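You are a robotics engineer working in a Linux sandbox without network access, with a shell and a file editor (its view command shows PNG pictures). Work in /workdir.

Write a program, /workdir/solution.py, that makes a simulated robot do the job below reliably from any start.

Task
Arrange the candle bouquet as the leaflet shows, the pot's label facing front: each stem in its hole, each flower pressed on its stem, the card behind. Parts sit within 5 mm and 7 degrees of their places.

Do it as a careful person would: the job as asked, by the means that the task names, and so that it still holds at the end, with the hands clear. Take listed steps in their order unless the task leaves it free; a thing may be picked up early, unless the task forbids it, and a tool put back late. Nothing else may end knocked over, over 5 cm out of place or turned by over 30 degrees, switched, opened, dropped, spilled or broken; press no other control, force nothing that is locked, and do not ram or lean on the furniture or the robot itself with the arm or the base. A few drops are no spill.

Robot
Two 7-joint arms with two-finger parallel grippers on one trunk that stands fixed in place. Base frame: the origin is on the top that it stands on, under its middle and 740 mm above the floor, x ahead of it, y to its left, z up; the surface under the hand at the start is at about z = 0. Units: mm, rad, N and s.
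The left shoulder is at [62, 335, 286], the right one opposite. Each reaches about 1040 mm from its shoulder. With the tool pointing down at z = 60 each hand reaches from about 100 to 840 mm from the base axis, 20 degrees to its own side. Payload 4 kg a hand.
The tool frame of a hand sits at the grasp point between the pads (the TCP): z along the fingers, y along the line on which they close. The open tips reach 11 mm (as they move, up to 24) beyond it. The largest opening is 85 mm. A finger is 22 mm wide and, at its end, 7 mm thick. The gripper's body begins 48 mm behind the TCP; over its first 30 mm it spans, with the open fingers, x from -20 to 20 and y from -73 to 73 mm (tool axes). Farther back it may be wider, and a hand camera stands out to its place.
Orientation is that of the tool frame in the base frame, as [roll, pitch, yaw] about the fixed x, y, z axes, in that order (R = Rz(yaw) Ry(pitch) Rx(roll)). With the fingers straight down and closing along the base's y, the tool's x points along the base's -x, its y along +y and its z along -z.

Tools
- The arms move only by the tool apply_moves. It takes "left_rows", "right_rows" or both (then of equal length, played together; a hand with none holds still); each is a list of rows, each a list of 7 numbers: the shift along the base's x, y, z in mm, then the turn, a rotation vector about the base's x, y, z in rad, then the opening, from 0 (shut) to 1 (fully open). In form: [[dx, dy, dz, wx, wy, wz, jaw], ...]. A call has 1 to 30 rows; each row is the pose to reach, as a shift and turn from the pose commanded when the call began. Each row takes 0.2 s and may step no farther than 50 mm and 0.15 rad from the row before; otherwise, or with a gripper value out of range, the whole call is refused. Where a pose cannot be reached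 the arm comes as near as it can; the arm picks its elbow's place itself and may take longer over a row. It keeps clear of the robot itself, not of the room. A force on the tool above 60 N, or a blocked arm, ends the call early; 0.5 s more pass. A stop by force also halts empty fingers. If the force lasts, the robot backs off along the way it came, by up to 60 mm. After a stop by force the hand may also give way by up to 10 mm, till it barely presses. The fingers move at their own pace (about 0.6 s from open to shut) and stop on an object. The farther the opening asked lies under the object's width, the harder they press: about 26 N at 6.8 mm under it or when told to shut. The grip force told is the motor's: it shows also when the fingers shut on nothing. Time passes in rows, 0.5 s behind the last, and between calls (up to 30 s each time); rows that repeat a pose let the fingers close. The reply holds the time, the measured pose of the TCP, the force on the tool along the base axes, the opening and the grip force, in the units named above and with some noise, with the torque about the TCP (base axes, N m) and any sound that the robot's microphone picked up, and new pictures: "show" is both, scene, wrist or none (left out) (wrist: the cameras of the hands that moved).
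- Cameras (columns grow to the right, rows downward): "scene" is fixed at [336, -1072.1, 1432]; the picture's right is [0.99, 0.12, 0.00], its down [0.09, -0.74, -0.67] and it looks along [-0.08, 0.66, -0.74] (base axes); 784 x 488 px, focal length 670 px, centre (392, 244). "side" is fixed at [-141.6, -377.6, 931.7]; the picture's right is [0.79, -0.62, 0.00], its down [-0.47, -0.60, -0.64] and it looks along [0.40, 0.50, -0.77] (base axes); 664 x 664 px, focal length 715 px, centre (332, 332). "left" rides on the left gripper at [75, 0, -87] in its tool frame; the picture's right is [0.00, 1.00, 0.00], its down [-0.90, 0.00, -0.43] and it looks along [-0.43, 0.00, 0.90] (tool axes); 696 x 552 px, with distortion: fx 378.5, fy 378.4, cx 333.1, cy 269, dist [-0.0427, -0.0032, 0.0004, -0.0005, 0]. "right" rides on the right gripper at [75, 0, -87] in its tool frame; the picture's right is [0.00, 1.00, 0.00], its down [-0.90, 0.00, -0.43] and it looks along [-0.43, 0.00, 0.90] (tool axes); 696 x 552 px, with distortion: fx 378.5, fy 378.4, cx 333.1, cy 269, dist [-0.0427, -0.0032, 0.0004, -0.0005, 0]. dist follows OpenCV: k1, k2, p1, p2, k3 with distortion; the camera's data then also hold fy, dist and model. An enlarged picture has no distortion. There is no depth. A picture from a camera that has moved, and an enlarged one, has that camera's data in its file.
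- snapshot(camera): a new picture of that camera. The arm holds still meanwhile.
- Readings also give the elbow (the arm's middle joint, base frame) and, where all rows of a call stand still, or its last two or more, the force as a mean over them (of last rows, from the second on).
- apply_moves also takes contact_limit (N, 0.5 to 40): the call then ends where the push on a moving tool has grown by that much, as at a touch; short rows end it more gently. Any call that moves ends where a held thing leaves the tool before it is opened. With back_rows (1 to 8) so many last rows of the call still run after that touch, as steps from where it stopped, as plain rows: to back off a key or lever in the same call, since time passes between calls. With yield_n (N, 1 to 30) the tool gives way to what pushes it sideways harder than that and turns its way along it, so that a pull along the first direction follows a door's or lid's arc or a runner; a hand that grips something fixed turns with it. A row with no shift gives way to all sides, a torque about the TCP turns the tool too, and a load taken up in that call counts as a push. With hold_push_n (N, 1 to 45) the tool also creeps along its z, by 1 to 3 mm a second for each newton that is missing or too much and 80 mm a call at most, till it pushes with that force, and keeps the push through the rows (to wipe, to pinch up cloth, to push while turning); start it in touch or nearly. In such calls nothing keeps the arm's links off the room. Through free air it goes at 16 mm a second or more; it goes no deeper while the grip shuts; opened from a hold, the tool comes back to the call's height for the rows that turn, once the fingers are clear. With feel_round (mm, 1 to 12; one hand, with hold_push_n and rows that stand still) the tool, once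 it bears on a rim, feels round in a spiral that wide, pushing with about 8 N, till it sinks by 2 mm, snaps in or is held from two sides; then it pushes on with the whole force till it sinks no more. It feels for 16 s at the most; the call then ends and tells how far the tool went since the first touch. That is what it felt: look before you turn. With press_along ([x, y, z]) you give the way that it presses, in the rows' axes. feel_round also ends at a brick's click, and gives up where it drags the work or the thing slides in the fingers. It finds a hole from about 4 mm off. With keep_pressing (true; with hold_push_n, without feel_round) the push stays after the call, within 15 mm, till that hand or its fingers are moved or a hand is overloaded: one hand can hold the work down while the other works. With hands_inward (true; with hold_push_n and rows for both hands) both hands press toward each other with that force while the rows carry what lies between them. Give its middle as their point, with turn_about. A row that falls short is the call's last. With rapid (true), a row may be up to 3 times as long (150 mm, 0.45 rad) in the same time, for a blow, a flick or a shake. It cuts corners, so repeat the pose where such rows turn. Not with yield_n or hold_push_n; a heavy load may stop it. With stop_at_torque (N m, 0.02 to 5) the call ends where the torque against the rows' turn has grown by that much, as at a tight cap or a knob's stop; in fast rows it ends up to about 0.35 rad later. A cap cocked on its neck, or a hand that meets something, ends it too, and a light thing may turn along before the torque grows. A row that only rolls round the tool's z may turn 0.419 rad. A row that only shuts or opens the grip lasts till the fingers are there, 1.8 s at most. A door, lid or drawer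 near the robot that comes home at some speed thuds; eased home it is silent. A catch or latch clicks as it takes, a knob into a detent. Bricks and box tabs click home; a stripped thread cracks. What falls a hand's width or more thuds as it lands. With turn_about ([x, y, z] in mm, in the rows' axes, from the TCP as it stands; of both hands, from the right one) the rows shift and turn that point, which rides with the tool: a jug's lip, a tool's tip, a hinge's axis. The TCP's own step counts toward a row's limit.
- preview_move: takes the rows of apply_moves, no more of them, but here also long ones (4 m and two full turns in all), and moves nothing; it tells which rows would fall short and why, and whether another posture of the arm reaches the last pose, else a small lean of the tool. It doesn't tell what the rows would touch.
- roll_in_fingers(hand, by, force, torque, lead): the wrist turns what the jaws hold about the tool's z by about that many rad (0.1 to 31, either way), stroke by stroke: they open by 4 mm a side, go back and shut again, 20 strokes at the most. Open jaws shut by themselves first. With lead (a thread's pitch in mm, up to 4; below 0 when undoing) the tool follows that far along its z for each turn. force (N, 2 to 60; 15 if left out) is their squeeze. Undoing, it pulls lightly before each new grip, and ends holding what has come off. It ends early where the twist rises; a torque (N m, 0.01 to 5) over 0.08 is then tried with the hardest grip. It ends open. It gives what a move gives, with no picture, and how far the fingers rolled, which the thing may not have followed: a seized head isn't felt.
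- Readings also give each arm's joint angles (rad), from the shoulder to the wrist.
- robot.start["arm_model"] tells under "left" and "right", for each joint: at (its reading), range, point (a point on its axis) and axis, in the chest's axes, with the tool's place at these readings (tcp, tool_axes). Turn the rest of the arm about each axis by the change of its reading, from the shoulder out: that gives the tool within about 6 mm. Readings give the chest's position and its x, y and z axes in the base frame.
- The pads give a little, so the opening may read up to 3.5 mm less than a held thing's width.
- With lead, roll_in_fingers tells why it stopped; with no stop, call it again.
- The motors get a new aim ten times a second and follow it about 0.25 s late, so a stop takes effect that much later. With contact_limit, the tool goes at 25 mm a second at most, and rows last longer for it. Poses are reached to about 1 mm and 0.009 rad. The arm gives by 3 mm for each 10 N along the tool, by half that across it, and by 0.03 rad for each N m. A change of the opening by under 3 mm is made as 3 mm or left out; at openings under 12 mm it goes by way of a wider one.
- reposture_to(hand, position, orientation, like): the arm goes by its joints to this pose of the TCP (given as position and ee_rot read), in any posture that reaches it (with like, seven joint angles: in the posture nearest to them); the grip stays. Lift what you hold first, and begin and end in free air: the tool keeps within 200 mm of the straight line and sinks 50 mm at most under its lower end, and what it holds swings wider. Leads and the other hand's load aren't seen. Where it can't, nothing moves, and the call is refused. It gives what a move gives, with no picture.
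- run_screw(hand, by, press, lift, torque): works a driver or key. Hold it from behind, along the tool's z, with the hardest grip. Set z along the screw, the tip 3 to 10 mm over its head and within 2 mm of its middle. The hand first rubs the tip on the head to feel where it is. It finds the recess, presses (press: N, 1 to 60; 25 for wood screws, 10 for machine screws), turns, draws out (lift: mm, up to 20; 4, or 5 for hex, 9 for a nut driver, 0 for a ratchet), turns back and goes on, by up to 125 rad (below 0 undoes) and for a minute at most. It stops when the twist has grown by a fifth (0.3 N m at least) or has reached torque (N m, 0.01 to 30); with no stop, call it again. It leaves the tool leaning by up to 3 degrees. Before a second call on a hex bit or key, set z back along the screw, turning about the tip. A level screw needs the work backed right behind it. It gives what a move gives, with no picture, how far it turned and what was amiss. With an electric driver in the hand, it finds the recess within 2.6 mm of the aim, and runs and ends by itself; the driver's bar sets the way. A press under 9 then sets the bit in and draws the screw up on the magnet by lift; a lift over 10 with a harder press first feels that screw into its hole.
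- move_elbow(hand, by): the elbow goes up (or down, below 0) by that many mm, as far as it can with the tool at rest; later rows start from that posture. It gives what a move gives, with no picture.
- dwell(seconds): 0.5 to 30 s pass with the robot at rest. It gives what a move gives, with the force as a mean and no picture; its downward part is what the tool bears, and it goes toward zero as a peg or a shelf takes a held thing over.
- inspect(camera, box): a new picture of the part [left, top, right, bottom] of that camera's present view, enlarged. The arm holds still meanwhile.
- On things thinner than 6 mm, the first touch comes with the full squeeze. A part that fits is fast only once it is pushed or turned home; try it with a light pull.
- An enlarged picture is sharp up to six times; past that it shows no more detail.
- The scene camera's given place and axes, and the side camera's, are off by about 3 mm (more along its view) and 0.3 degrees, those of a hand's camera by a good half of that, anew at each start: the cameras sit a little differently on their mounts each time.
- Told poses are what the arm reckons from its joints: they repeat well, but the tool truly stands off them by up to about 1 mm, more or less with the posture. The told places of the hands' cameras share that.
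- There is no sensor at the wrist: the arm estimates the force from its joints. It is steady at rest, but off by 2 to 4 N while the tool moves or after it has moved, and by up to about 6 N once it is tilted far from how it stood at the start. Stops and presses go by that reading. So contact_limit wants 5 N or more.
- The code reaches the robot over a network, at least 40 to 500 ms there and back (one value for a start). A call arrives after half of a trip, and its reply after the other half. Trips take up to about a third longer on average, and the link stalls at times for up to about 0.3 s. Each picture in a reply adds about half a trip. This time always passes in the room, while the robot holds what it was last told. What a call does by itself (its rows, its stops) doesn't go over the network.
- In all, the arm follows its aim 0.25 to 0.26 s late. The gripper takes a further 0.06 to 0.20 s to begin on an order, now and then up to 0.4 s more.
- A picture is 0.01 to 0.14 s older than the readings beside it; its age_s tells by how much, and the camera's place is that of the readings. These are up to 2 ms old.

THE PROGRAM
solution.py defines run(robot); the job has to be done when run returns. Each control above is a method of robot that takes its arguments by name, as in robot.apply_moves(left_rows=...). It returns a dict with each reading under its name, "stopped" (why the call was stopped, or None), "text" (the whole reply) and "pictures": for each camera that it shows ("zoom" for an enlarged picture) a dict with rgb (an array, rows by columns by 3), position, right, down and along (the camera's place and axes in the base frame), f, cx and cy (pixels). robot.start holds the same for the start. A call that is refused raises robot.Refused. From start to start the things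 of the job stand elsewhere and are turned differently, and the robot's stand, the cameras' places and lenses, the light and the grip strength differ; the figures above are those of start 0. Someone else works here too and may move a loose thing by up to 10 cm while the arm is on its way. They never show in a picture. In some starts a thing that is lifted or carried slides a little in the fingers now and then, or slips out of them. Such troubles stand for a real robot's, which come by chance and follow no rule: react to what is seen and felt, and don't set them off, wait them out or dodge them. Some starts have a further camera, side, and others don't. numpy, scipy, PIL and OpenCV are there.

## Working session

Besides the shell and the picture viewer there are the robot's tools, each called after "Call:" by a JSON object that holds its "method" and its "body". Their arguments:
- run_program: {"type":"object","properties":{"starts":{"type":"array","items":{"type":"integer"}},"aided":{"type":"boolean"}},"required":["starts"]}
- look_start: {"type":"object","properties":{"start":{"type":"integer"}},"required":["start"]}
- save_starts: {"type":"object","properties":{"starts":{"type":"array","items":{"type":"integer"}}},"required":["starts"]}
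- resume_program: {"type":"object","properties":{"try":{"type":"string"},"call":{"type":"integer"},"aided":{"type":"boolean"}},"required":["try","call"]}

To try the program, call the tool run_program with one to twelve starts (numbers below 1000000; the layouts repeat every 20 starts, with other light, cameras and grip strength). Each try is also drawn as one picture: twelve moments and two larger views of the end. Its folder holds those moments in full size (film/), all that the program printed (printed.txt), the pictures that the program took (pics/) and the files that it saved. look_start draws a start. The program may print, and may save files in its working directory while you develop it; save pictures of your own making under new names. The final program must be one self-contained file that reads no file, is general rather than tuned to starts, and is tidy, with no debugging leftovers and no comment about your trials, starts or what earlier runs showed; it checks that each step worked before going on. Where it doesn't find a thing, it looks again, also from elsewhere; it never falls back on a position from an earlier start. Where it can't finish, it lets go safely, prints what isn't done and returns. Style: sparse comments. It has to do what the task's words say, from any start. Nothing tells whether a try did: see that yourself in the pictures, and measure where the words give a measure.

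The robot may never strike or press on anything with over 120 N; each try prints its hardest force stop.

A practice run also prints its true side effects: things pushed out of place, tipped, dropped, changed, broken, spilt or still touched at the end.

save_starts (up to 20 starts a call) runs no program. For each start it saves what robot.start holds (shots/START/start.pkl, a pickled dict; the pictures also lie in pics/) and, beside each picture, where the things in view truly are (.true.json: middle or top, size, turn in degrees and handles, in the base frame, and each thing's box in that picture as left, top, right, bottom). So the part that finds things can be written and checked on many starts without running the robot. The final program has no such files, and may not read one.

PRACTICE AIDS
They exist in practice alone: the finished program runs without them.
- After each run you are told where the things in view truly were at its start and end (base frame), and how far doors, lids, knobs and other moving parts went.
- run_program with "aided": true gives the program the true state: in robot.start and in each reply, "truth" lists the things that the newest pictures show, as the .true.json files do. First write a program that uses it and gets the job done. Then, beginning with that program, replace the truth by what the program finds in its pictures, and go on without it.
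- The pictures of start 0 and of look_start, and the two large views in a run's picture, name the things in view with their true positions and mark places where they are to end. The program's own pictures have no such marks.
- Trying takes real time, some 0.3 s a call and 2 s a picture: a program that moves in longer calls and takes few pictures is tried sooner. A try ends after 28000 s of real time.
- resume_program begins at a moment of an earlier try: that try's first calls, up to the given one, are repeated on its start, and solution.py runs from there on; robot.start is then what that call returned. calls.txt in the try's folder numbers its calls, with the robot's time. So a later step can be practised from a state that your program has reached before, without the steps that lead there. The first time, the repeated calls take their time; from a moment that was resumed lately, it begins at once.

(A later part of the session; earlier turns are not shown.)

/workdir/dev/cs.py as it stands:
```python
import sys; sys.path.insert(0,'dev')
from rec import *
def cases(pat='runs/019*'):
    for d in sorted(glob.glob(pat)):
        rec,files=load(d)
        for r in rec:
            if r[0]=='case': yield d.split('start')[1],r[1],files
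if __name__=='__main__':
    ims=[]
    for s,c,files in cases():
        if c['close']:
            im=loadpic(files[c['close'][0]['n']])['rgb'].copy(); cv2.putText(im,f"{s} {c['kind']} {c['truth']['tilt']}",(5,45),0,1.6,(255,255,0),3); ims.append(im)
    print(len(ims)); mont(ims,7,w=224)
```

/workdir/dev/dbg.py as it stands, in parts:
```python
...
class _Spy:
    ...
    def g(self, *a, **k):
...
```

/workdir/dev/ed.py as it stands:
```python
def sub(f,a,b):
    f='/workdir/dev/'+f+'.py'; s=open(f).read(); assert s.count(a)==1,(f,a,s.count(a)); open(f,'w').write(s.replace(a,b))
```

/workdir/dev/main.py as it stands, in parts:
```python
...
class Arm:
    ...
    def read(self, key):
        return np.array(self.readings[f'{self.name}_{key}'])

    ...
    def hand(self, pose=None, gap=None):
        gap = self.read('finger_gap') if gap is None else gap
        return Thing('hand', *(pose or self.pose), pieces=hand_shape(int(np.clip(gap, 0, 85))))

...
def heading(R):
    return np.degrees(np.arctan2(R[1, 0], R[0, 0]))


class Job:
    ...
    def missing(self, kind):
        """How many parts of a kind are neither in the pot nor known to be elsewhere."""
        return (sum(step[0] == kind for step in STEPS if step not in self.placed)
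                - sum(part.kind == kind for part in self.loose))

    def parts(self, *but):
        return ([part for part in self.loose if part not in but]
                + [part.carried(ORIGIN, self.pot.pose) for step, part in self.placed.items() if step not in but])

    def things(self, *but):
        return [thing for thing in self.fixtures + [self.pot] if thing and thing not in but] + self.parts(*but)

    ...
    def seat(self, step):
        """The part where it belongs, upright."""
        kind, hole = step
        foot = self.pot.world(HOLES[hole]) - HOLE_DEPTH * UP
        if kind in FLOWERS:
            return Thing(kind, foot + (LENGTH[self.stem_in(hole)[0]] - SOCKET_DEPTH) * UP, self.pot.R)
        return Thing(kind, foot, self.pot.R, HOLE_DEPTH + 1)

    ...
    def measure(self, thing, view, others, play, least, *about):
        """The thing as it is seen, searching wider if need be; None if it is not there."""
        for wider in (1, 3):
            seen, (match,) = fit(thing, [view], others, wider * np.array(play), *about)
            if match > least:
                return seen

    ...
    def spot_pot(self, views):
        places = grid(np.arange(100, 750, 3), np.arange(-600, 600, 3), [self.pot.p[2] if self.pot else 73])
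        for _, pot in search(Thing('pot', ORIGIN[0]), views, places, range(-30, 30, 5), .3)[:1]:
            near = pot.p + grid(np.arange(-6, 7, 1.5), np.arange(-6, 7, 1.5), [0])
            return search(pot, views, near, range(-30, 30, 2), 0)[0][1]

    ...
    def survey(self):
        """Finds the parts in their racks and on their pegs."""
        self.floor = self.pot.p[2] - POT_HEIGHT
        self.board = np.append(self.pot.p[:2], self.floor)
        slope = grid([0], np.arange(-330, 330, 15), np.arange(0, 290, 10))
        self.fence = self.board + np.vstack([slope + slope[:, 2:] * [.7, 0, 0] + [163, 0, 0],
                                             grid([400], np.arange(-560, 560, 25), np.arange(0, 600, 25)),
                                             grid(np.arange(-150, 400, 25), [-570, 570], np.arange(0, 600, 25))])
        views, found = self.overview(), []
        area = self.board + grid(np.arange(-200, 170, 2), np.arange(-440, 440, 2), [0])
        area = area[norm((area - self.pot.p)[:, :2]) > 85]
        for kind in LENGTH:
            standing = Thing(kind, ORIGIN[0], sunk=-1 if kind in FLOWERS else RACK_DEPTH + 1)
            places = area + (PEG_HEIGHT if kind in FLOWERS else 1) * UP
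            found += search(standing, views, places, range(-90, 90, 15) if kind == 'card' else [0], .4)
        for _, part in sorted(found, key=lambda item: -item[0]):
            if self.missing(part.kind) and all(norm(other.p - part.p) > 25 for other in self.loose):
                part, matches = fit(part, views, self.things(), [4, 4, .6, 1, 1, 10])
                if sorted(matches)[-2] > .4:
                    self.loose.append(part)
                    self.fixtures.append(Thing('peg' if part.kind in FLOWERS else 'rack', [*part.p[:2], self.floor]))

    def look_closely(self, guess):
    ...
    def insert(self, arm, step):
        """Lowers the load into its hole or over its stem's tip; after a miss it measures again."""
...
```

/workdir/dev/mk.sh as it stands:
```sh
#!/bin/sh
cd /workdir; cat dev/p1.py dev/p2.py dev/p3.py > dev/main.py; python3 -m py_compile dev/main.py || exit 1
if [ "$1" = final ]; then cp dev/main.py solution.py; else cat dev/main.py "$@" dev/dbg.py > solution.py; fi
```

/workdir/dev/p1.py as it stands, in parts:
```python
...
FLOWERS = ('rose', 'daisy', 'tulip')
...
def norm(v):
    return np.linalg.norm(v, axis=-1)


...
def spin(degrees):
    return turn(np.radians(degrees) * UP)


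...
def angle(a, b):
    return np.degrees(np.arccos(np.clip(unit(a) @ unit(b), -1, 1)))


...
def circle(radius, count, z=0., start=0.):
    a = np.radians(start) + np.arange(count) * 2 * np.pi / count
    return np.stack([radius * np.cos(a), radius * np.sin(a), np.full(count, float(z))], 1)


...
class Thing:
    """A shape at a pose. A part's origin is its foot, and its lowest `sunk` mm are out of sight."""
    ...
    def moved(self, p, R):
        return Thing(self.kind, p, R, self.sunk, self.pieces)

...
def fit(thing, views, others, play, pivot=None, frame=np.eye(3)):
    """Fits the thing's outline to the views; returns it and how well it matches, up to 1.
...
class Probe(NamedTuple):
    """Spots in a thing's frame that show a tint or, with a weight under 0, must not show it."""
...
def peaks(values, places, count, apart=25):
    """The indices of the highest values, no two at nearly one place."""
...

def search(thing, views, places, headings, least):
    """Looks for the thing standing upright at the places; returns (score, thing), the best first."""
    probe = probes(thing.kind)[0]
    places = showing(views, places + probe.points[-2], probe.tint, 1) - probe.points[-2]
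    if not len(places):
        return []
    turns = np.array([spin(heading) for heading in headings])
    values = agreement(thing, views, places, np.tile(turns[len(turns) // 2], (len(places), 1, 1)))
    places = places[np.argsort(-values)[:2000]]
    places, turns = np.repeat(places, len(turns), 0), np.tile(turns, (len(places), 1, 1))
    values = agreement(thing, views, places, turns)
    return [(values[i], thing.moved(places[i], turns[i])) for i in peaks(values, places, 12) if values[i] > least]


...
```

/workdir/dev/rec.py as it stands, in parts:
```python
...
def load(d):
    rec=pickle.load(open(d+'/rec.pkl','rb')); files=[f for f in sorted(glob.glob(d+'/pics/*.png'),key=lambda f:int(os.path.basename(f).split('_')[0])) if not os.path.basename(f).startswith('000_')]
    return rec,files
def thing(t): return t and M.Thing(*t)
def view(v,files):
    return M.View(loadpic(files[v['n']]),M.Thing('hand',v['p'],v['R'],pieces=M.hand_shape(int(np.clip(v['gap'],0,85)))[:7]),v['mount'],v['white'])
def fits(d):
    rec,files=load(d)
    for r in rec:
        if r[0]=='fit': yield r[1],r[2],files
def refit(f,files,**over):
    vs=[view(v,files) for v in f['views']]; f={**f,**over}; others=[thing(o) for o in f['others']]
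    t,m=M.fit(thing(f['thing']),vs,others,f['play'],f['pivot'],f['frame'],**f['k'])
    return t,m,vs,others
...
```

View /workdir/dev/m.png

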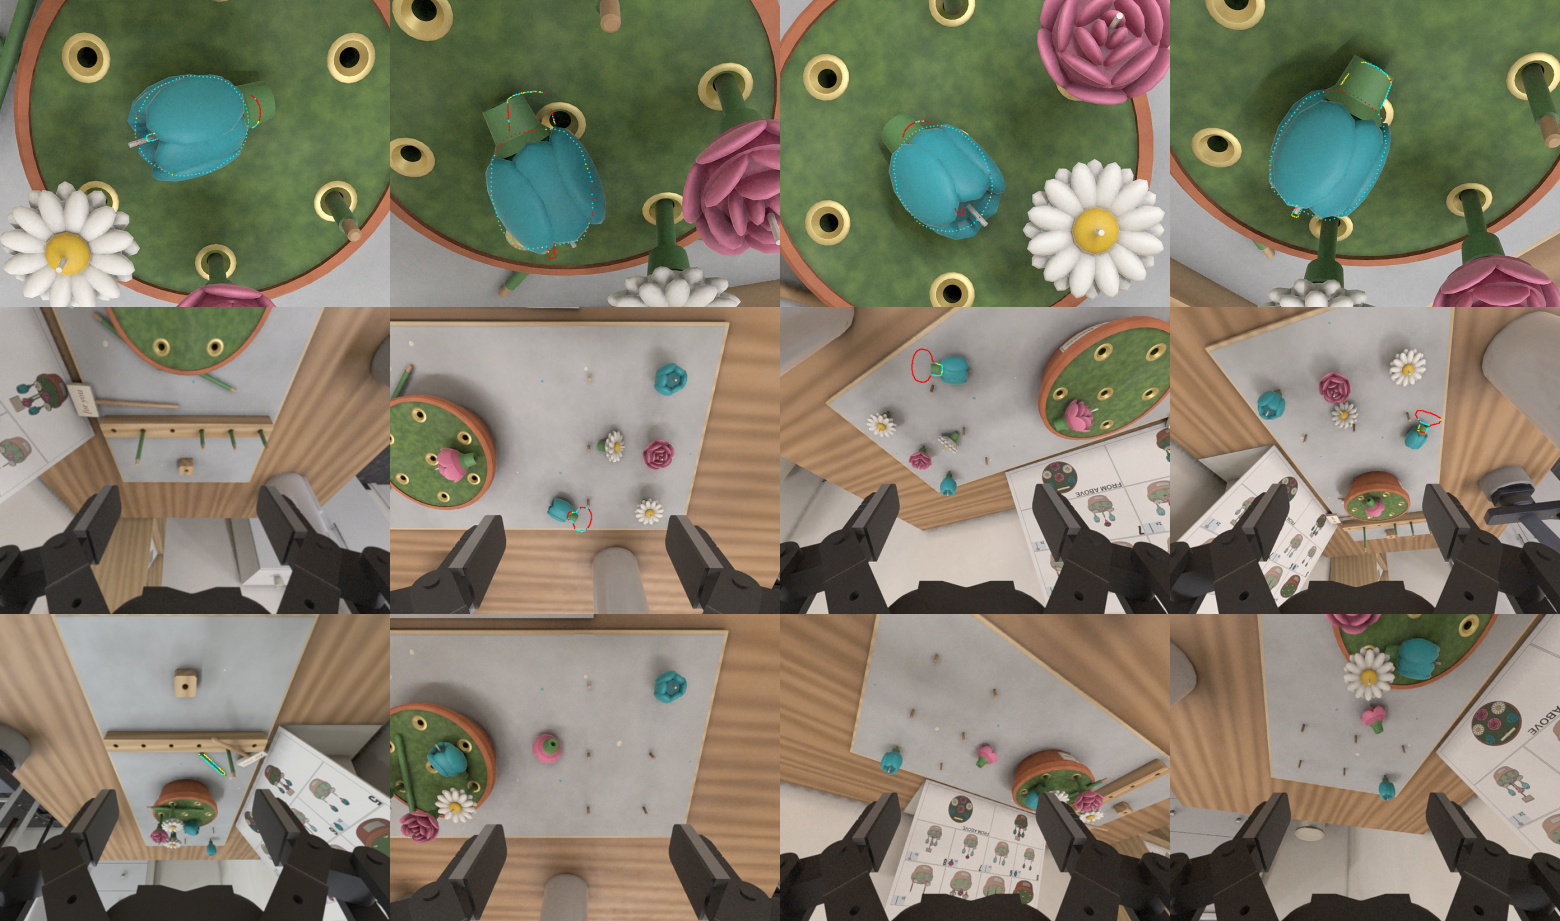

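```bash
cd /workdir/dev; python3 - <<'E'
from ed import sub
sub('p1',"""        weight = probe.weight * (facing >= probe.facing[0]) * (facing <= probe.facing[1])
        total = total + abs(weight) * np.log(.1 + .9 * (mean if probe.weight > 0 else 1 - mean))
        weights = weights + np.maximum(weight, 0)
""","""        mean[(facing < probe.facing[0]) | (facing > probe.facing[1])] = .35
        total = total + abs(probe.weight) * np.log(.1 + .9 * (mean if probe.weight > 0 else 1 - mean))
        weights += max(probe.weight, 0)
""")
sub('p1',"""'white'), foot,
                Probe(circle(9, 6, 14), 'green', facing=(-1, -.6))]""","""'white'), foot]""")
E
./mk.sh; cd ..; export OMP_NUM_THREADS=1; python3 dev/h1.py 2 'rose|tulip|daisy' 2>&1 | tail -22; cat dev/t2.py dev/fs.py
```

```text
11   daisy   151 z  32 ok  q 0.95 e  1.1   -2 good 0.95 bad 0.60 15s  |  11   tulip    66 z  90 ok  q 0.91 e  1.0   -1 good 0.91 bad 0.00 19s
11   rose      0 z  38 ok  q 1.00 e  0.9    0 good 1.00 bad 0.00 17s  |  4    rose    142 z  33 ok  q 0.90 e  1.3   -0 good 0.90 bad 0.00 19s
4    daisy    57 z  90 ok  q 0.88 e  1.3   -0 good 0.88 bad 0.00 14s  |  4    tulip    66 z  30 ok  q 0.92 e  1.1    0 good 0.92 bad 0.00 18s
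6    rose     80 z  93 ok  q 0.88 e  1.1    0 good 0.88 bad 0.00 20s  |  6    daisy    56 z  30 ok  q 0.97 e  1.1    1 good 0.97 bad 0.00 14s
6    tulip    90 z  31 ok  q 0.93 e  1.5   -0 good 0.93 bad 0.00 18s  |  7    rose     60 z  31 ok  q 0.91 e  0.5    0 good 0.91 bad 0.00 19s
7    daisy   151 z  32 ok  q 0.93 e  1.4   -1 good 0.93 bad 0.50 14s  |  7    tulip    66 z  30 ok  q 0.94 e  1.0   -0 good 0.94 bad 0.00 18s
8    tulip    67 z  90 ok  q 0.96 e  1.2   -0 good 0.96 bad 0.00 18s  |  8    rose    142 z  33 ok  q 0.93 e  1.6   -0 good 0.93 bad 0.00 18s
9    tulip    65 z  90 ok  q 0.92 e  1.4    0 good 0.92 bad 0.45 17s  |  9    rose     55 z 135 ok  q 0.94 e  1.6   -0 good 0.94 bad 0.00 19s
18.2 rose      0 z  98 ok  q 0.93 e  1.2    0 good 0.93 bad 0.61 14s  |  18.0 tulip    20 z  55 ok  q 0.99 e  1.5   -0 good 0.99 bad 0.00 13s
18.1 daisy    56 z  30 ok  q 0.94 e  1.0    3 good 0.94 bad 0.00 11s
19 19 19
import sys; sys.path.insert(0,'dev')
from rec import *
import time,re
ims=[]
for d in sys.argv[3:]:
  for tag,f,files in fits(d):
    if not re.search(sys.argv[1],f"{tag} {f['thing'][0]} pic{f['views'][-1]['n']} "): continue
    t0=time.time(); t,m,vs,o=refit(f,files); x=f['truth']
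    print(d[5:],tag,t.kind,f['views'][-1]['n'],'mv',t.p-f['thing'][1],'tilt %.1f'%M.angle(t.axis,M.UP),np.round(m,2),'err',x and t.kind!='pot' and t.at(M.LENGTH[t.kind]/2)-x['centre'],x and x['tilt'],'%.1f'%(time.time()-t0)); f['match']=m; ims+=show(f,files,t,d.split('start')[1])
c=int(sys.argv[2])
if c: mont(ims[:c*c],c,w=min(696,1560//c))
import sys,re,numpy as np,pickle,collections
np.set_printoptions(precision=1,suppress=True,linewidth=200)
T=collections.defaultdict(list)
L=dict(short=70, medium=100, long=130, card=169, rose=49, daisy=42, tulip=54)
for d in sys.argv[1:]:
    try: rec=pickle.load(open(d+'/rec.pkl','rb'))
    except Exception: continue
    for r in rec:
        if r[0]=='fit':
            f=r[2]; k,p,R,_=f['out']; x=f['truth']
            e=(p+(0 if k=='pot' else L[k]/2)*R[:,2]-x['centre']) if x else np.full(3,np.nan)
            T[r[1],k].append([max(f['match']),*e,np.linalg.norm(p-f['thing'][1])])
for k in sorted(T):
    a=np.array(T[k]); print('%-13s %-7s n%3d match min %.2f med %.2f'%(*k,len(a),a[:,0].min(),np.median(a[:,0])),'err med',np.nanmedian(a[:,1:4],0),'sd',np.nanstd(a[:,1:4],0),'moved max %.1f'%a[:,4].max())
```

```bash
cd /workdir; cat > dev/t11.py <<'E'
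import sys,collections; sys.path.insert(0,'dev')
from rec import *
from multiprocessing import Pool
np.set_printoptions(precision=2)
def one(d):
    out=[]; rng=np.random.default_rng(0)
    for tag,f,files in fits(d):
        if tag in('look_closely','find_missing') or not f['truth']: continue
        o=thing(f['out']); c=np.array(f['truth']['centre']); mid=lambda t: t.p-[0,0,29] if t.kind=='pot' else t.middle
        if M.norm(mid(o)-c)>6 or max(f['play'][:3])>8: continue
        t,m,vs,others=refit(f,files)
        k,p,R,s=f['thing']; a=rng.uniform(0,6.28); sh=(22 if k not in M.FLOWERS else 55)*np.array([np.cos(a),np.sin(a),0])
        _,m0,_,_=refit(f,files,thing=(k,p+sh,R,s),pivot=None if f['pivot'] is None else f['pivot']+sh)
        out.append((tag,'stem' if k in M.STEMS else k,m,m0,M.norm(mid(t)-c),M.angle(t.axis,M.UP)-f['truth']['tilt'],M.norm(mid(o)-c),d[5:]+' %d'%f['views'][0]['n']))
    return out
with Pool(2) as p: R=sum(p.map(one,[d for d in sys.argv[1:] if os.path.exists(d+'/rec.pkl')],1),[])
T=collections.defaultdict(list)
for r in R: T[r[:2]].append(r[2:])
for k in sorted(T):
    a=np.array([r[:5] for r in T[k]]); print('%-12s %-6s n%3d'%(*k,len(a)),'low',np.sort(a[:,0])[:3],'med %.2f'%np.median(a[:,0]),'null',np.sort(a[:,1])[-3:],'err %.1f max %.1f (was %.1f %.1f) tilt sd %.1f'%(a[:,2].mean(),a[:,2].max(),a[:,4].mean(),a[:,4].max(),np.sqrt((a[:,3]**2).mean())),T[k][a[:,0].argmin()][5])
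E
OMP_NUM_THREADS=1 python3 dev/t11.py runs/017* runs/018* runs/019*
```

```text
check_load   card   n  3 low [0.93 0.95 0.96] med 0.95 null [0.12 0.17 0.18] err 2.1 max 2.8 (was 2.1 2.8) tilt sd 0.2 017_start22 81
check_load   daisy  n 16 low [0.84 0.88 0.89] med 0.91 null [0.58 0.61 0.68] err 1.4 max 2.3 (was 1.4 2.3) tilt sd 1.4 017_start22 38
check_load   rose   n 12 low [0.92 0.94 0.95] med 0.98 null [0.22 0.23 0.32] err 1.3 max 2.5 (was 1.3 2.3) tilt sd 0.6 017_start22 33
check_load   stem   n 50 low [0.59 0.63 0.66] med 0.82 null [0.47 0.48 0.66] err 2.0 max 5.8 (was 2.0 5.8) tilt sd 0.7 019_start8 25
check_load   tulip  n  6 low [0.93 0.95 0.96] med 0.97 null [0.27 0.52 0.61] err 1.6 max 2.6 (was 1.9 2.9) tilt sd 0.7 017_start28 71
check_placed card   n  3 low [0.86 0.92 0.96] med 0.92 null [0.11 0.11 0.22] err 2.1 max 2.4 (was 2.1 2.4) tilt sd 0.2 017_start22 83
check_placed daisy  n 16 low [0.79 0.81 0.82] med 0.86 null [0.17 0.17 0.57] err 1.1 max 1.8 (was 1.1 1.8) tilt sd 0.6 017_start22 41
check_placed rose   n 12 low [0.82 0.86 0.89] med 0.92 null [0.1  0.22 0.32] err 1.1 max 2.0 (was 1.1 2.0) tilt sd 0.3 018_start0 146
check_placed stem   n 83 low [0.54 0.54 0.57] med 0.74 null [0.34 0.34 0.35] err 1.1 max 2.1 (was 1.1 2.1) tilt sd 0.4 018_start0 23
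check_placed tulip  n  6 low [0.75 0.82 0.83] med 0.84 null [0.15 0.17 0.24] err 1.1 max 1.6 (was 1.1 1.6) tilt sd 0.4 018_start0 78
review       card   n  3 low [0.76 0.87 0.91] med 0.87 null [0.12 0.2  0.29] err 1.6 max 2.3 (was 1.6 2.3) tilt sd 0.2 017_start22 84
review       daisy  n  6 low [0.86 0.87 0.89] med 0.90 null [0.11 0.16 0.2 ] err 1.7 max 2.2 (was 1.7 2.2) tilt sd 1.7 017_start22 84
review       pot    n  3 low [0.64 0.76 0.78] med 0.76 null [0.17 0.19 0.2 ] err 1.8 max 2.0 (was 1.8 2.0) tilt sd 0.0 017_start22 84
review       rose   n  6 low [0.76 0.81 0.91] med 0.91 null [0.14 0.17 0.26] err 1.6 max 3.0 (was 1.6 3.6) tilt sd 0.4 017_start22 84
review       tulip  n  6 low [0.76 0.81 0.83] med 0.85 null [0.13 0.18 0.21] err 1.7 max 2.0 (was 1.9 2.4) tilt sd 0.6 017_start22 84
survey       card   n 13 low [0.38 0.76 0.8 ] med 0.85 null [0.7  0.89 0.93] err 1.5 max 3.0 (was 1.5 3.0) tilt sd 0.3 018_start2 12
survey       daisy  n 26 low [0.73 0.74 0.75] med 0.79 null [0.21 0.22 0.23] err 1.2 max 3.0 (was 1.2 3.0) tilt sd 0.3 019_start7 12
survey       rose   n 27 low [0.72 0.75 0.76] med 0.85 null [0.13 0.14 0.15] err 1.3 max 2.1 (was 1.2 1.9) tilt sd 0.3 019_start4 12
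survey       stem   n 79 low [0.41 0.47 0.5 ] med 0.65 null [0.69 0.71 0.71] err 1.3 max 3.8 (was 1.3 3.8) tilt sd 0.5 017_start28 27
survey       tulip  n 26 low [0.73 0.79 0.8 ] med 0.86 null [0.14 0.14 0.14] err 1.2 max 2.5 (was 1.2 2.5) tilt sd 0.3 019_start4 12
take         card   n  9 low [0.92 0.93 0.94] med 0.96 null [0.82 0.88 0.98] err 1.4 max 2.6 (was 1.4 2.6) tilt sd 0.4 019_start4 37
take         daisy  n 21 low [0.52 0.6  0.64] med 0.85 null [0.22 0.26 0.3 ] err 1.4 max 3.3 (was 1.4 3.3) tilt sd 0.7 017_start28 57
take         rose   n 20 low [0.63 0.97 0.99] med 0.99 null [0.1  0.1  0.16] err 1.3 max 5.0 (was 1.3 5.0) tilt sd 3.4 018_start2 94
take         stem   n 62 low [0.57 0.57 0.58] med 0.71 null [0.85 0.85 0.86] err 1.2 max 3.6 (was 1.2 3.6) tilt sd 0.7 018_start1 28
take         tulip  n 13 low [0.92 0.94 0.95] med 0.97 null [0.15 0.18 0.19] err 1.3 max 2.4 (was 1.4 3.4) tilt sd 0.5 018_start0 74
track_pot    pot    n126 low [0.84 0.85 0.96] med 1.00 null [1. 1. 1.] err 1.1 max 2.5 (was 1.1 2.5) tilt sd 0.0 018_start2 51
```

```bash
cd /workdir/dev; python3 - <<'E'
from ed import sub
sub('p1',"ATTEMPTS = 8  # at one step","MATCH = .45  # of an outline with its picture, for a part to count as seen\nATTEMPTS = 8  # at one step")
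sub('p3',"""    def measure(self, thing, view, others, play, least, *about):""","""    def measure(self, thing, view, others, play, *about):""")
sub('p3',"""            seen, (match,) = fit(thing, [view], others, wider * np.array(play), *about)
            if match > least:""","""            seen, match = fit(thing, [view], others, wider * np.array(play), *about)
            if match > (.7 if thing is self.pot else MATCH):""")
sub('p3',"[3, 3, .5, .01, .01, 2], .7)","[3, 3, .5, .01, .01, 2])")
sub('p3',"[4, 4, .6, 1.5, 1.5, 8], .6 if part.sunk > -np.inf else .45)","[4, 4, .6, 1.5, 1.5, 8])")
sub('p3',"[1, .8, 3, 2, 4, 1], .42, *view.hand.pose)","[1, .8, 3, 2, 4, 1], *view.hand.pose)")
sub('p3',"""        part, (match,) = fit(self.seat(step), [view], others, [.4, .4, .5, 1.5, 1.5, 5], pivot)
        if match > .45:""","""        part, match = fit(self.seat(step), [view], others, [.4, .4, .5, 1.5, 1.5, 5], pivot)
        if match > MATCH:""")
sub('p3',"""        pot, matches = fit(self.pot, views, self.parts(), [3, 3, .5, .01, .01, 2])
        if sorted(matches)[-2] < .6 or""","""        pot, match = fit(self.pot, views, self.parts(), [3, 3, .5, .01, .01, 2])
        if match < MATCH or""")
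sub('p3',"part, matches = fit(seat, views,","part, match = fit(seat, views,")
sub('p3',"if max(matches) < .45 or","if match < MATCH or")
sub('p3',"""                part, matches = fit(part, views, self.things(), [4, 4, .6, 1, 1, 10])
                if sorted(matches)[-2] > .4:""","""                part, match = fit(part, views, self.things(), [4, 4, .6, 1, 1, 15])
                if match > .35:""")
sub('dbg',"np.round(np.array(out[1]) * 100)","round(out[1] * 100)")
sub('rec',"f['match'][0]","np.max(f['match'])")
sub('fs',"max(f['match'])","np.max(f['match'])")
E
./mk.sh; cat > t12.py <<'E'
import sys,time; sys.path.insert(0,'dev')
from rec import *
from multiprocessing import Pool
def one(d):
    F=[(f,files) for tag,f,files in fits(d) if tag=='survey']
    if not F: return d
    f,files=F[0]; rec,_=load(d); vs=[view(v,files) for v in f['views']]
    T={(x['name'],tuple(x['centre'])):x for r in rec if r[0]=='pic' and r[1] in [v['n'] for v in f['views']] for x in r[3] or []}.values()
    j=M.Job.__new__(M.Job); j.pot=thing([o for o in f['others'] if o[0]=='pot'][0]); j.loose=[]; j.placed={}; j.fixtures=[]; j.overview=lambda: vs
    S=[]; s0=M.search
    def tr(p):
        c=[x for x in T if p.kind in x['name']]; x=min(c,key=lambda x:M.norm(p.middle-x['centre'])) if c else None
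        return M.norm(p.middle-x['centre']) if x else 99
    def s(*a):
        o=s0(*a[:-1],.2); S.extend((v,p.kind,tr(p)) for v,p in o); return [x for x in o if x[0]>a[-1]]
    M.search=s; t=time.process_time(); j.survey(); M.search=s0; t=time.process_time()-t
    good=sorted((round(v,2),k) for v,k,e in S if e<10); bad=sorted(((round(v,2),k) for v,k,e in S if e>=10),reverse=True)
    card=[round(M.heading(p.R)) for p in j.loose if p.kind=='card']
    P=j.spot_pot(vs[:1]+vs[3:4]) if 0 else None
    return f"{d[5:]:12} n {len(j.loose)} maxerr {max(map(tr,j.loose)):.1f} card {card} good {len(good)} {' '.join(f'{k}{v:.2f}' for v,k in good[:3])} | bad {' '.join(f'{k}{v:.2f}' for v,k in bad[:3])} {t:.0f}s"
with Pool(2) as p: print('\n'.join(p.map(one,[d for d in sys.argv[1:] if os.path.exists(d+'/rec.pkl')],1)))
E
cd ..; OMP_NUM_THREADS=1 python3 dev/t12.py runs/017* runs/018* runs/019*
```

```text
017_start22  n 13 maxerr 2.2 card [0] good 13 long0.69 medium0.74 daisy0.83 | bad long0.52 rose0.51 card0.50 11s
017_start26  n 13 maxerr 2.8 card [15] good 13 long0.67 card0.68 medium0.70 | bad short0.50 long0.49 medium0.47 10s
017_start28  n 13 maxerr 3.7 card [1] good 13 card0.58 long0.71 medium0.73 | bad rose0.60 long0.58 tulip0.57 11s
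017_start29  n 13 maxerr 1.6 card [0] good 13 long0.69 card0.74 medium0.80 | bad tulip0.53 rose0.52 short0.47 10s
018_start0   n 13 maxerr 3.0 card [0] good 13 long0.68 medium0.75 card0.84 | bad long0.52 card0.52 tulip0.48 11s
018_start1   n 13 maxerr 2.1 card [33] good 13 long0.59 card0.68 medium0.74 | bad long0.57 card0.51 tulip0.49 11s
018_start2   n 13 maxerr 2.5 card [1] good 13 medium0.74 long0.75 short0.83 | bad tulip0.63 rose0.53 long0.51 11s
018_start3   n 13 maxerr 1.9 card [0] good 13 long0.50 medium0.75 tulip0.83 | bad tulip0.55 rose0.51 card0.51 11s
019_start11  n 13 maxerr 1.3 card [0] good 13 long0.75 medium0.80 card0.84 | bad long0.55 tulip0.50 tulip0.48 11s
019_start4   n 13 maxerr 2.1 card [43] good 13 long0.72 card0.74 medium0.78 | bad long0.58 card0.56 long0.51 11s
019_start6   n 13 maxerr 1.5 card [33] good 13 card0.61 long0.77 medium0.79 | bad long0.62 short0.52 short0.51 10s
019_start7   n 13 maxerr 1.3 card [0] good 13 long0.68 medium0.75 daisy0.83 | bad tulip0.55 long0.55 long0.52 11s
019_start8   n 13 maxerr 3.9 card [0] good 12 long0.46 medium0.59 short0.81 | bad long0.59 tulip0.58 card0.58 10s
019_start9   n 13 maxerr 1.6 card [0] good 13 long0.70 card0.75 medium0.78 | bad tulip0.52 rose0.50 short0.48 10s
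```

```bash
cd /workdir/dev; python3 - <<'E'
from ed import sub
sub('p3',"""            found += search(standing, views, places, range(-90, 90, 15) if kind == 'card' else [0], .4)
        for _, part in sorted(found, key=lambda item: -item[0]):
            if self.missing(part.kind) and all(norm(other.p - part.p) > 25 for other in self.loose):
                part, match = fit(part, views, self.things(), [4, 4, .6, 1, 1, 15])
                if match > .35:
                    self.loose.append(part)
                    self.fixtures.append(Thing('peg' if part.kind in FLOWERS else 'rack', [*part.p[:2], self.floor]))
""","""            headings = range(-75, 90, 30) if kind == 'card' else [0]
            for (score, guess), way in product(search(standing, views, places, headings)[:5], headings):
                part, match = fit(guess.moved(guess.p, spin(way)), views, self.things(), [4, 4, .6, 1, 1, 12])
                found.append((score * match, part))
        for merit, part in sorted(found, key=lambda item: -item[0]):
            if merit > .25 and self.missing(part.kind) and all(norm(other.p - part.p) > 25 for other in self.loose):
                self.loose.append(part)
                self.fixtures.append(Thing('peg' if part.kind in FLOWERS else 'rack', [*part.p[:2], self.floor]))
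""")
sub('p1',"def search(thing, views, places, headings, least):","def search(thing, views, places, headings):")
sub('p1',"for i in peaks(values, places, 12) if values[i] > least]","for i in peaks(values, places, 8) if values[i] > .3]")
sub('p3',"range(-30, 30, 5), .3)[:1]","range(-30, 30, 5))[:1]")
sub('p3',"range(-30, 30, 2), 0)[0][1]","range(-30, 30, 1))[0][1]")
s=open('t12.py').read()
s=s.replace("o=s0(*a[:-1],.2); S.extend((v,p.kind,tr(p)) for v,p in o); return [x for x in o if x[0]>a[-1]]","o=s0(*a); O[:]=o; return o\n    O=[]; f0=M.fit\n    def ff(t,*a):\n        p,m=f0(t,*a); S.append((m*[v for v,g in O if M.norm(g.p-t.p)<.1][0],p.kind,tr(p)+99*(p.kind=='card' and abs(M.heading(p.R))>8))); return p,m\n    M.fit=ff")
s=s.replace("M.search=s0;","M.search=s0; M.fit=f0;").replace("good=sorted((round(v,2),k) for v,k,e in S if e<10)","good=sorted([(round(v,2),k) for v,k,e in S if e<6 and k!='card']+[max([(v,k) for v,k,e in S if e<6 and k=='card'],default=(0,'card'))])")
open('t12.py','w').write(s)
E
./mk.sh; cd ..; OMP_NUM_THREADS=1 python3 dev/t12.py runs/017* runs/018* runs/019*
```

```text
017_start22  n 13 maxerr 2.3 card [0] good 18 rose0.34 rose0.35 tulip0.41 | bad card0.37 card0.31 card0.30 31s
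017_start26  n 13 maxerr 2.8 card [1] good 16 rose0.31 tulip0.33 tulip0.35 | bad card0.30 card0.29 card0.28 28s
017_start28  n 13 maxerr 3.8 card [1] good 18 tulip0.32 short0.36 tulip0.38 | bad long0.26 card0.26 short0.20 31s
017_start29  n 13 maxerr 1.6 card [0] good 15 rose0.43 tulip0.45 long0.49 | bad card0.38 card0.35 card0.30 29s
018_start0   n 13 maxerr 3.0 card [0] good 18 rose0.35 rose0.37 tulip0.37 | bad card0.39 card0.36 card0.33 28s
018_start1   n 13 maxerr 2.0 card [0] good 18 rose0.31 rose0.32 tulip0.35 | bad card0.28 card0.26 card0.25 28s
018_start2   n 13 maxerr 2.5 card [1] good 18 medium0.37 rose0.38 rose0.41 | bad card0.36 card0.32 card0.29 32s
018_start3   n 13 maxerr 1.9 card [0] good 18 rose0.31 rose0.35 long0.38 | bad card0.40 card0.32 card0.30 32s
019_start11  n 13 maxerr 1.2 card [0] good 18 rose0.32 rose0.36 tulip0.39 | bad card0.38 card0.36 card0.33 31s
019_start4   n 13 maxerr 2.1 card [0] good 16 rose0.25 rose0.25 tulip0.35 | bad card0.31 card0.29 long0.25 33s
019_start6   n 13 maxerr 1.9 card [0] good 16 tulip0.35 tulip0.36 rose0.45 | bad long0.31 card0.28 card0.23 29s
019_start7   n 13 maxerr 1.2 card [0] good 19 rose0.35 rose0.38 tulip0.40 | bad card0.38 card0.30 card0.27 31s
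019_start8   n 13 maxerr 3.8 card [0] good 16 long0.34 rose0.34 medium0.38 | bad long0.27 card0.25 short0.20 31s
019_start9   n 13 maxerr 1.6 card [0] good 17 rose0.35 rose0.40 tulip0.42 | bad card0.39 card0.36 card0.27 30s
```

```bash
cd /workdir; awk '$1>905 && $1<963' runs/018_start2/log.txt | cut -c1-200 | head -40; grep -n 'fit look_closely medium' runs/018_start2/log.txt | cut -c1-170; awk '$1>536 && $1<566' runs/018_start2/log.txt | cut -c1-170
```

```text
 905.4     . l 1 [393.9  78.9 179.1] F [ 0.3 -0.2 -0.2] g 6.8 35.7 q [ 0.2  0.6 -0.6  1.6  0.2  1.2 -0.8] 
 910.0     . l 20 [394.  79. 131.] F [ 1.1 -0.6  0.2] g 6.8 36.0 q [ 0.2  0.7 -0.6  1.6  0.2  1.1 -0.8] 
 911.3     . l 3 [394.   79.  130.9] F [ 1.  -0.5  0.3] g 26.8 0.2 q [ 0.2  0.7 -0.6  1.6  0.2  1.1 -0.8] 
 912.7     . l 4 [394.1  79.5 194. ] F [-0.4 -0.2 -1.5] g 26.8 0.1 q [ 0.1  0.6 -0.6  1.6  0.2  1.3 -0.8] 
 912.7   fit check_placed medium pic [126] moved [-0.1  0.1 -0.1] tilt 0.0 match [71.] err [ 0.3  0.  -0.7] 0 0.2s
 912.7 do [('medium', 5)]
 912.7 pick [('medium', 5)]
 915.4     . l 8 [408.9 361.6 389.5] F [-1.2  0.5 -0.6] g 26.8 0.1 q [-0.6  0.1 -0.5  1.5  0.1  1.6  0. ] 
 915.4 take ['right']
 920.9     . r 13 [439.3 220.7 175.3] F [-0.7 -1.4 -0.4] g 26.8 0.1 q [ 1.7  1.1  0.9  1.2  0.2  0.9 -1.5] 
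 920.9   fit take medium pic [127] moved [-0.7 -2.7 -0.1] tilt 179.1 match [56.] err [-2.1 -0.2 10.9] 0 0.2s
 922.8     . r 2 [438.3 220.3 152.8] F [-1.1 -1.6 -1.7] g 26.8 0.2 q [ 1.8  1.   0.9  1.4  0.2  0.7 -1.5] 
 923.6     . r 1 [438.4 220.1 154.1] F [-0.8 -1.7 -1.5] g 26.8 0.1 q [ 1.8  1.   0.9  1.4  0.2  0.7 -1.5] 
 927.8     . r 18 [438.4 219.9  63.5] F [-0.6 -1.6 -1.3] g 26.8 0.0 q [ 1.8  1.2  0.9  1.4  0.2  0.5 -1.6] 
 929.3     . r 3 [438.4 219.8  63.7] F [-0.9 -1.8 -1. ] g 6.8 35.9 q [ 1.8  1.2  0.9  1.4  0.2  0.5 -1.6] 
 929.3 insert ['right', ('medium', 5)]
 930.6     . r 3 [438.8 219.4  99.7] F [-0.4 -1.4 -0.6] g 6.8 35.6 q [ 1.8  1.1  0.9  1.4  0.2  0.6 -1.5] 
 930.6 hover ['right', ('medium', 5)]
 930.6 set_down ['right']
 930.6 MISHAP in set_down there is no place to set it down
 930.6 withdraw []
 938.4     . r 15 [438.6 219.7 379.9] F [-0.6 -0.9 -2.7] g 6.8 35.2 q [ 1.7  0.7  0.9  1.1  0.3  1.1 -1.2] 
 941.6     . r 0 [439.6 220.  379.4] F [-1.4 -0.9 -0.7] g 6.8 35.7 q [ 1.3  0.7 -0.1  1.1  1.   1.3 -1.5] 
 941.6 recover []
 941.6 find_pot []
 943.0     . l 3 [409.  362.  510.1] F [-1.   0.  -2.5] g 26.8 0.1 q [-0.5  0.2 -0.5  1.   0.1  1.9  0. ] 
 944.3     . l 4 [405.5 217.4 518.7] F [ 6.9 34.1 19.1] g 24.8 0.1 q [-0.1  0.2 -0.7  1.   0.2  2.  -0.5] 
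 944.3 MISHAP in find_pot the arm was stopped on its way
 944.3 withdraw []
 944.3 recover []
 944.3 find_pot []
 945.2     . l 1 [406.6 212.4 511.5] F [ 2.7 37.  21.6] g 27.6 0.1 q [-0.1  0.2 -0.7  1.   0.2  2.  -0.5] 
 946.3     . l 3 [396.8 197.5 463. ] F [-1.8 -0.7  2.5] g 33.6 4.3 q [-0.2  0.2 -0.7  1.2  0.1  1.8 -0.5] ['stops so far: 1', 'stopped in row 3 (right hand): the arm was blocked (hand on the other ']
 946.3 MISHAP in find_pot the arm was stopped on its way
 946.3 withdraw []
 948.2     . l 3 [400.4 204.  456.4] F [-0.5  6.3  3.8] g 53.6 0.1 q [-0.2  0.2 -0.7  1.2  0.1  1.8 -0.5] ['stops so far: 1']
 949.8     . r 3 [409.4 196.1 354.8] F [ -4.5  -6.9 -27.7] g 6.8 35.6 q [ 1.2  0.6 -0.1  1.2  0.7  1.2 -1.6] ['stops so far: 1']
 949.8 recover []
 949.8 find_pot []
 951.5     . l 2 [401.3 204.8 502. ] F [-4.6  1.4  5.4] g 55.6 1.6 q [-0.1  0.2 -0.7  1.1  0.1  1.9 -0.5] ['stops so far: 1']
103: 200.9   fit look_closely medium pic [26, 27, 28] moved [ 0.   0.1 -0.4] tilt 86.9 match [0. 7. 2.] err [-10.  132.5  21.8] 2 0.3s
104: 200.9   fit look_closely medium pic [26, 27, 28] moved [-0.1 -2.2 -1.6] tilt 83.9 match [0. 4. 0.] err [ -6.3 155.2 -37. ] 2 0.4s
115: 222.2   fit look_closely medium pic [29, 30, 31] moved [ 4.1 -1.4  5.9] tilt 178.1 match [47. 59. 54.] err [-0.   0.5 11. ] 2 0.4s
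116: 222.2   fit look_closely medium pic [29, 30, 31] moved [ 2.  -0.7 -1.7] tilt 9.0 match [50. 13. 11.] err [ 3.3  1.1 29.1] 2 0.4s
 536.1     . r 18 [329.3   3.  175.9] F [ 0.6  1.  -4.5] g 58.8 0.1 q [ 0.6  0.8  0.1  1.4 -0.6  1.6  2.3] 
 536.9     . r 1 [329.1   2.4 156.5] F [ 0.6  1.6 -3. ] g 58.8 0.1 q [ 0.6  0.8  0.1  1.4 -0.6  1.6  2.3] 
 536.9   fit take rose pic [74] moved [-0.3  4.1 -0. ] tilt 67.3 match [62.] err [-9.5  4.5 -0.9] 0 0.2s
 537.9     . r 1 [328.6   4.7 135.9] F [-1.4  1.3 -3.3] g 58.8 0.0 q [ 0.6  0.9  0.1  1.5 -0.6  1.5  2.3] 
 539.9     . r 7 [327.8   4.4 101.7] F [-1.   0.5  0.2] g 58.4 0.1 q [ 0.6  0.9  0.1  1.5 -0.6  1.5  2.4] 
 541.2     . r 3 [327.9   4.2 101.9] F [ 1.4  1.  -1.4] g 44.8 0.7 q [ 0.6  0.9  0.1  1.5 -0.6  1.5  2.4] 
 542.6     . r 3 [328.    4.3 102.1] F [1.1 0.9 0.6] g 41.6 9.6 q [ 0.6  0.9  0.1  1.5 -0.6  1.5  2.4] 
 543.8     . r 3 [328.    4.3 102.1] F [1.1 0.9 0.6] g 41.6 9.8 q [ 0.6  0.9  0.1  1.5 -0.6  1.5  2.4] 
 545.1     . r 3 [328.1   4.3 102.1] F [1.2 0.9 0.9] g 41.2 23.1 q [ 0.6  0.9  0.1  1.5 -0.6  1.5  2.4] 
 545.1 insert ['right', ('rose', 3)]
 546.5     . r 4 [327.9   4.2 138.6] F [-0.8  1.2 -3.3] g 41.2 22.9 q [ 0.6  0.8  0.1  1.5 -0.6  1.5  2.3] 
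 546.5 hover ['right', ('rose', 3)]
 547.7     . r 2 [328.1   3.8 178.8] F [-0.2  0.8 -3.5] g 41.2 22.9 q [ 0.6  0.8  0.2  1.4 -0.6  1.6  2.3] 
 550.3     . r 10 [309.   30.5 178.5] F [-1.7 -1.3 -1.1] g 41.2 23.0 q [1.6 0.6 0.5 1.7 0.1 1.1 1.2] 
 551.0     . r 1 [308.6  29.7 168.1] F [-1.7 -1.4 -1.2] g 41.2 23.3 q [1.6 0.6 0.5 1.7 0.1 1.1 1.2] 
 551.0   fit check_load rose pic [75] moved [-0.7  0.4  0.5] tilt 1.6 match [72.] err [-3.9  2.2 -8.9] 67 0.2s
 551.0   fit track_pot pot pic [76] moved [-0.9 -0.   0.3] tilt 0.0 match [100.] err [-0.8  0.1 29. ] 0 0.4s
 551.0   fit check_placed short pic [77] moved [ 0.1 -0.1 -0.1] tilt 0.4 match [78.] err [-0.5  0.3 -0.1] 0 0.2s
 552.8     . r 1 [307.6  29.8 152.1] F [-1.6 -1.6 -0.2] g 41.2 22.7 q [1.6 0.6 0.5 1.7 0.1 1.  1.2] 
 554.8     . r 7 [307.7  29.8 136.8] F [-2.1 -0.5 -1.9] g 41.2 22.7 q [1.6 0.6 0.5 1.7 0.1 1.  1.2] 
 554.8 press ['right', ('rose', 3)]
 555.5     . r 1 [306.4  29.7 136.6] F [-1.7 -0.7 -1.3] g 41.2 22.8 q [1.6 0.6 0.5 1.7 0.1 1.  1.2] 
 556.9     . r 4 [306.8  29.6 129.6] F [-1.3 -1.  -0.7] g 41.2 22.6 q [1.6 0.7 0.5 1.7 0.1 1.  1.2] 
 557.9     . r 2 [306.9  29.8 128.2] F [-1.5 -1.2 -1.1] g 41.2 23.0 q [1.6 0.7 0.5 1.7 0.1 1.  1.2] 
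 558.8     . r 2 [306.9  30.1 126.6] F [-2.  -1.2 -0.9] g 41.2 23.1 q [1.6 0.7 0.5 1.7 0.1 0.9 1.2] 
 559.8     . r 2 [307.   30.6 125.6] F [-2.4 -1.4  2.2] g 41.2 23.3 q [1.6 0.7 0.5 1.7 0.1 0.9 1.2] 
 560.7     . r 2 [306.4  31.1 124.9] F [-2.7 -1.3  4.3] g 41.2 22.9 q [1.6 0.7 0.5 1.7 0.1 0.9 1.2] 
 561.7     . r 1 [306.5  30.8 125.6] F [-2.  -1.1 -1.5] g 41.2 22.9 q [1.6 0.7 0.5 1.7 0.1 0.9 1.2] 
 563.1     . r 3 [306.6  30.8 125.5] F [-1.8 -1.3 -1.7] g 58.4 0.1 q [1.6 0.7 0.5 1.7 0.1 0.9 1.2] ['heard: thud']
 564.5     . r 4 [306.   30.9 200.9] F [-1.2 -0.2 -1.3] g 58.4 0.1 q [1.6 0.5 0.5 1.6 0.1 1.1 1.2] 
 564.5 MISHAP in do it did not snap on
 564.5 withdraw []
```

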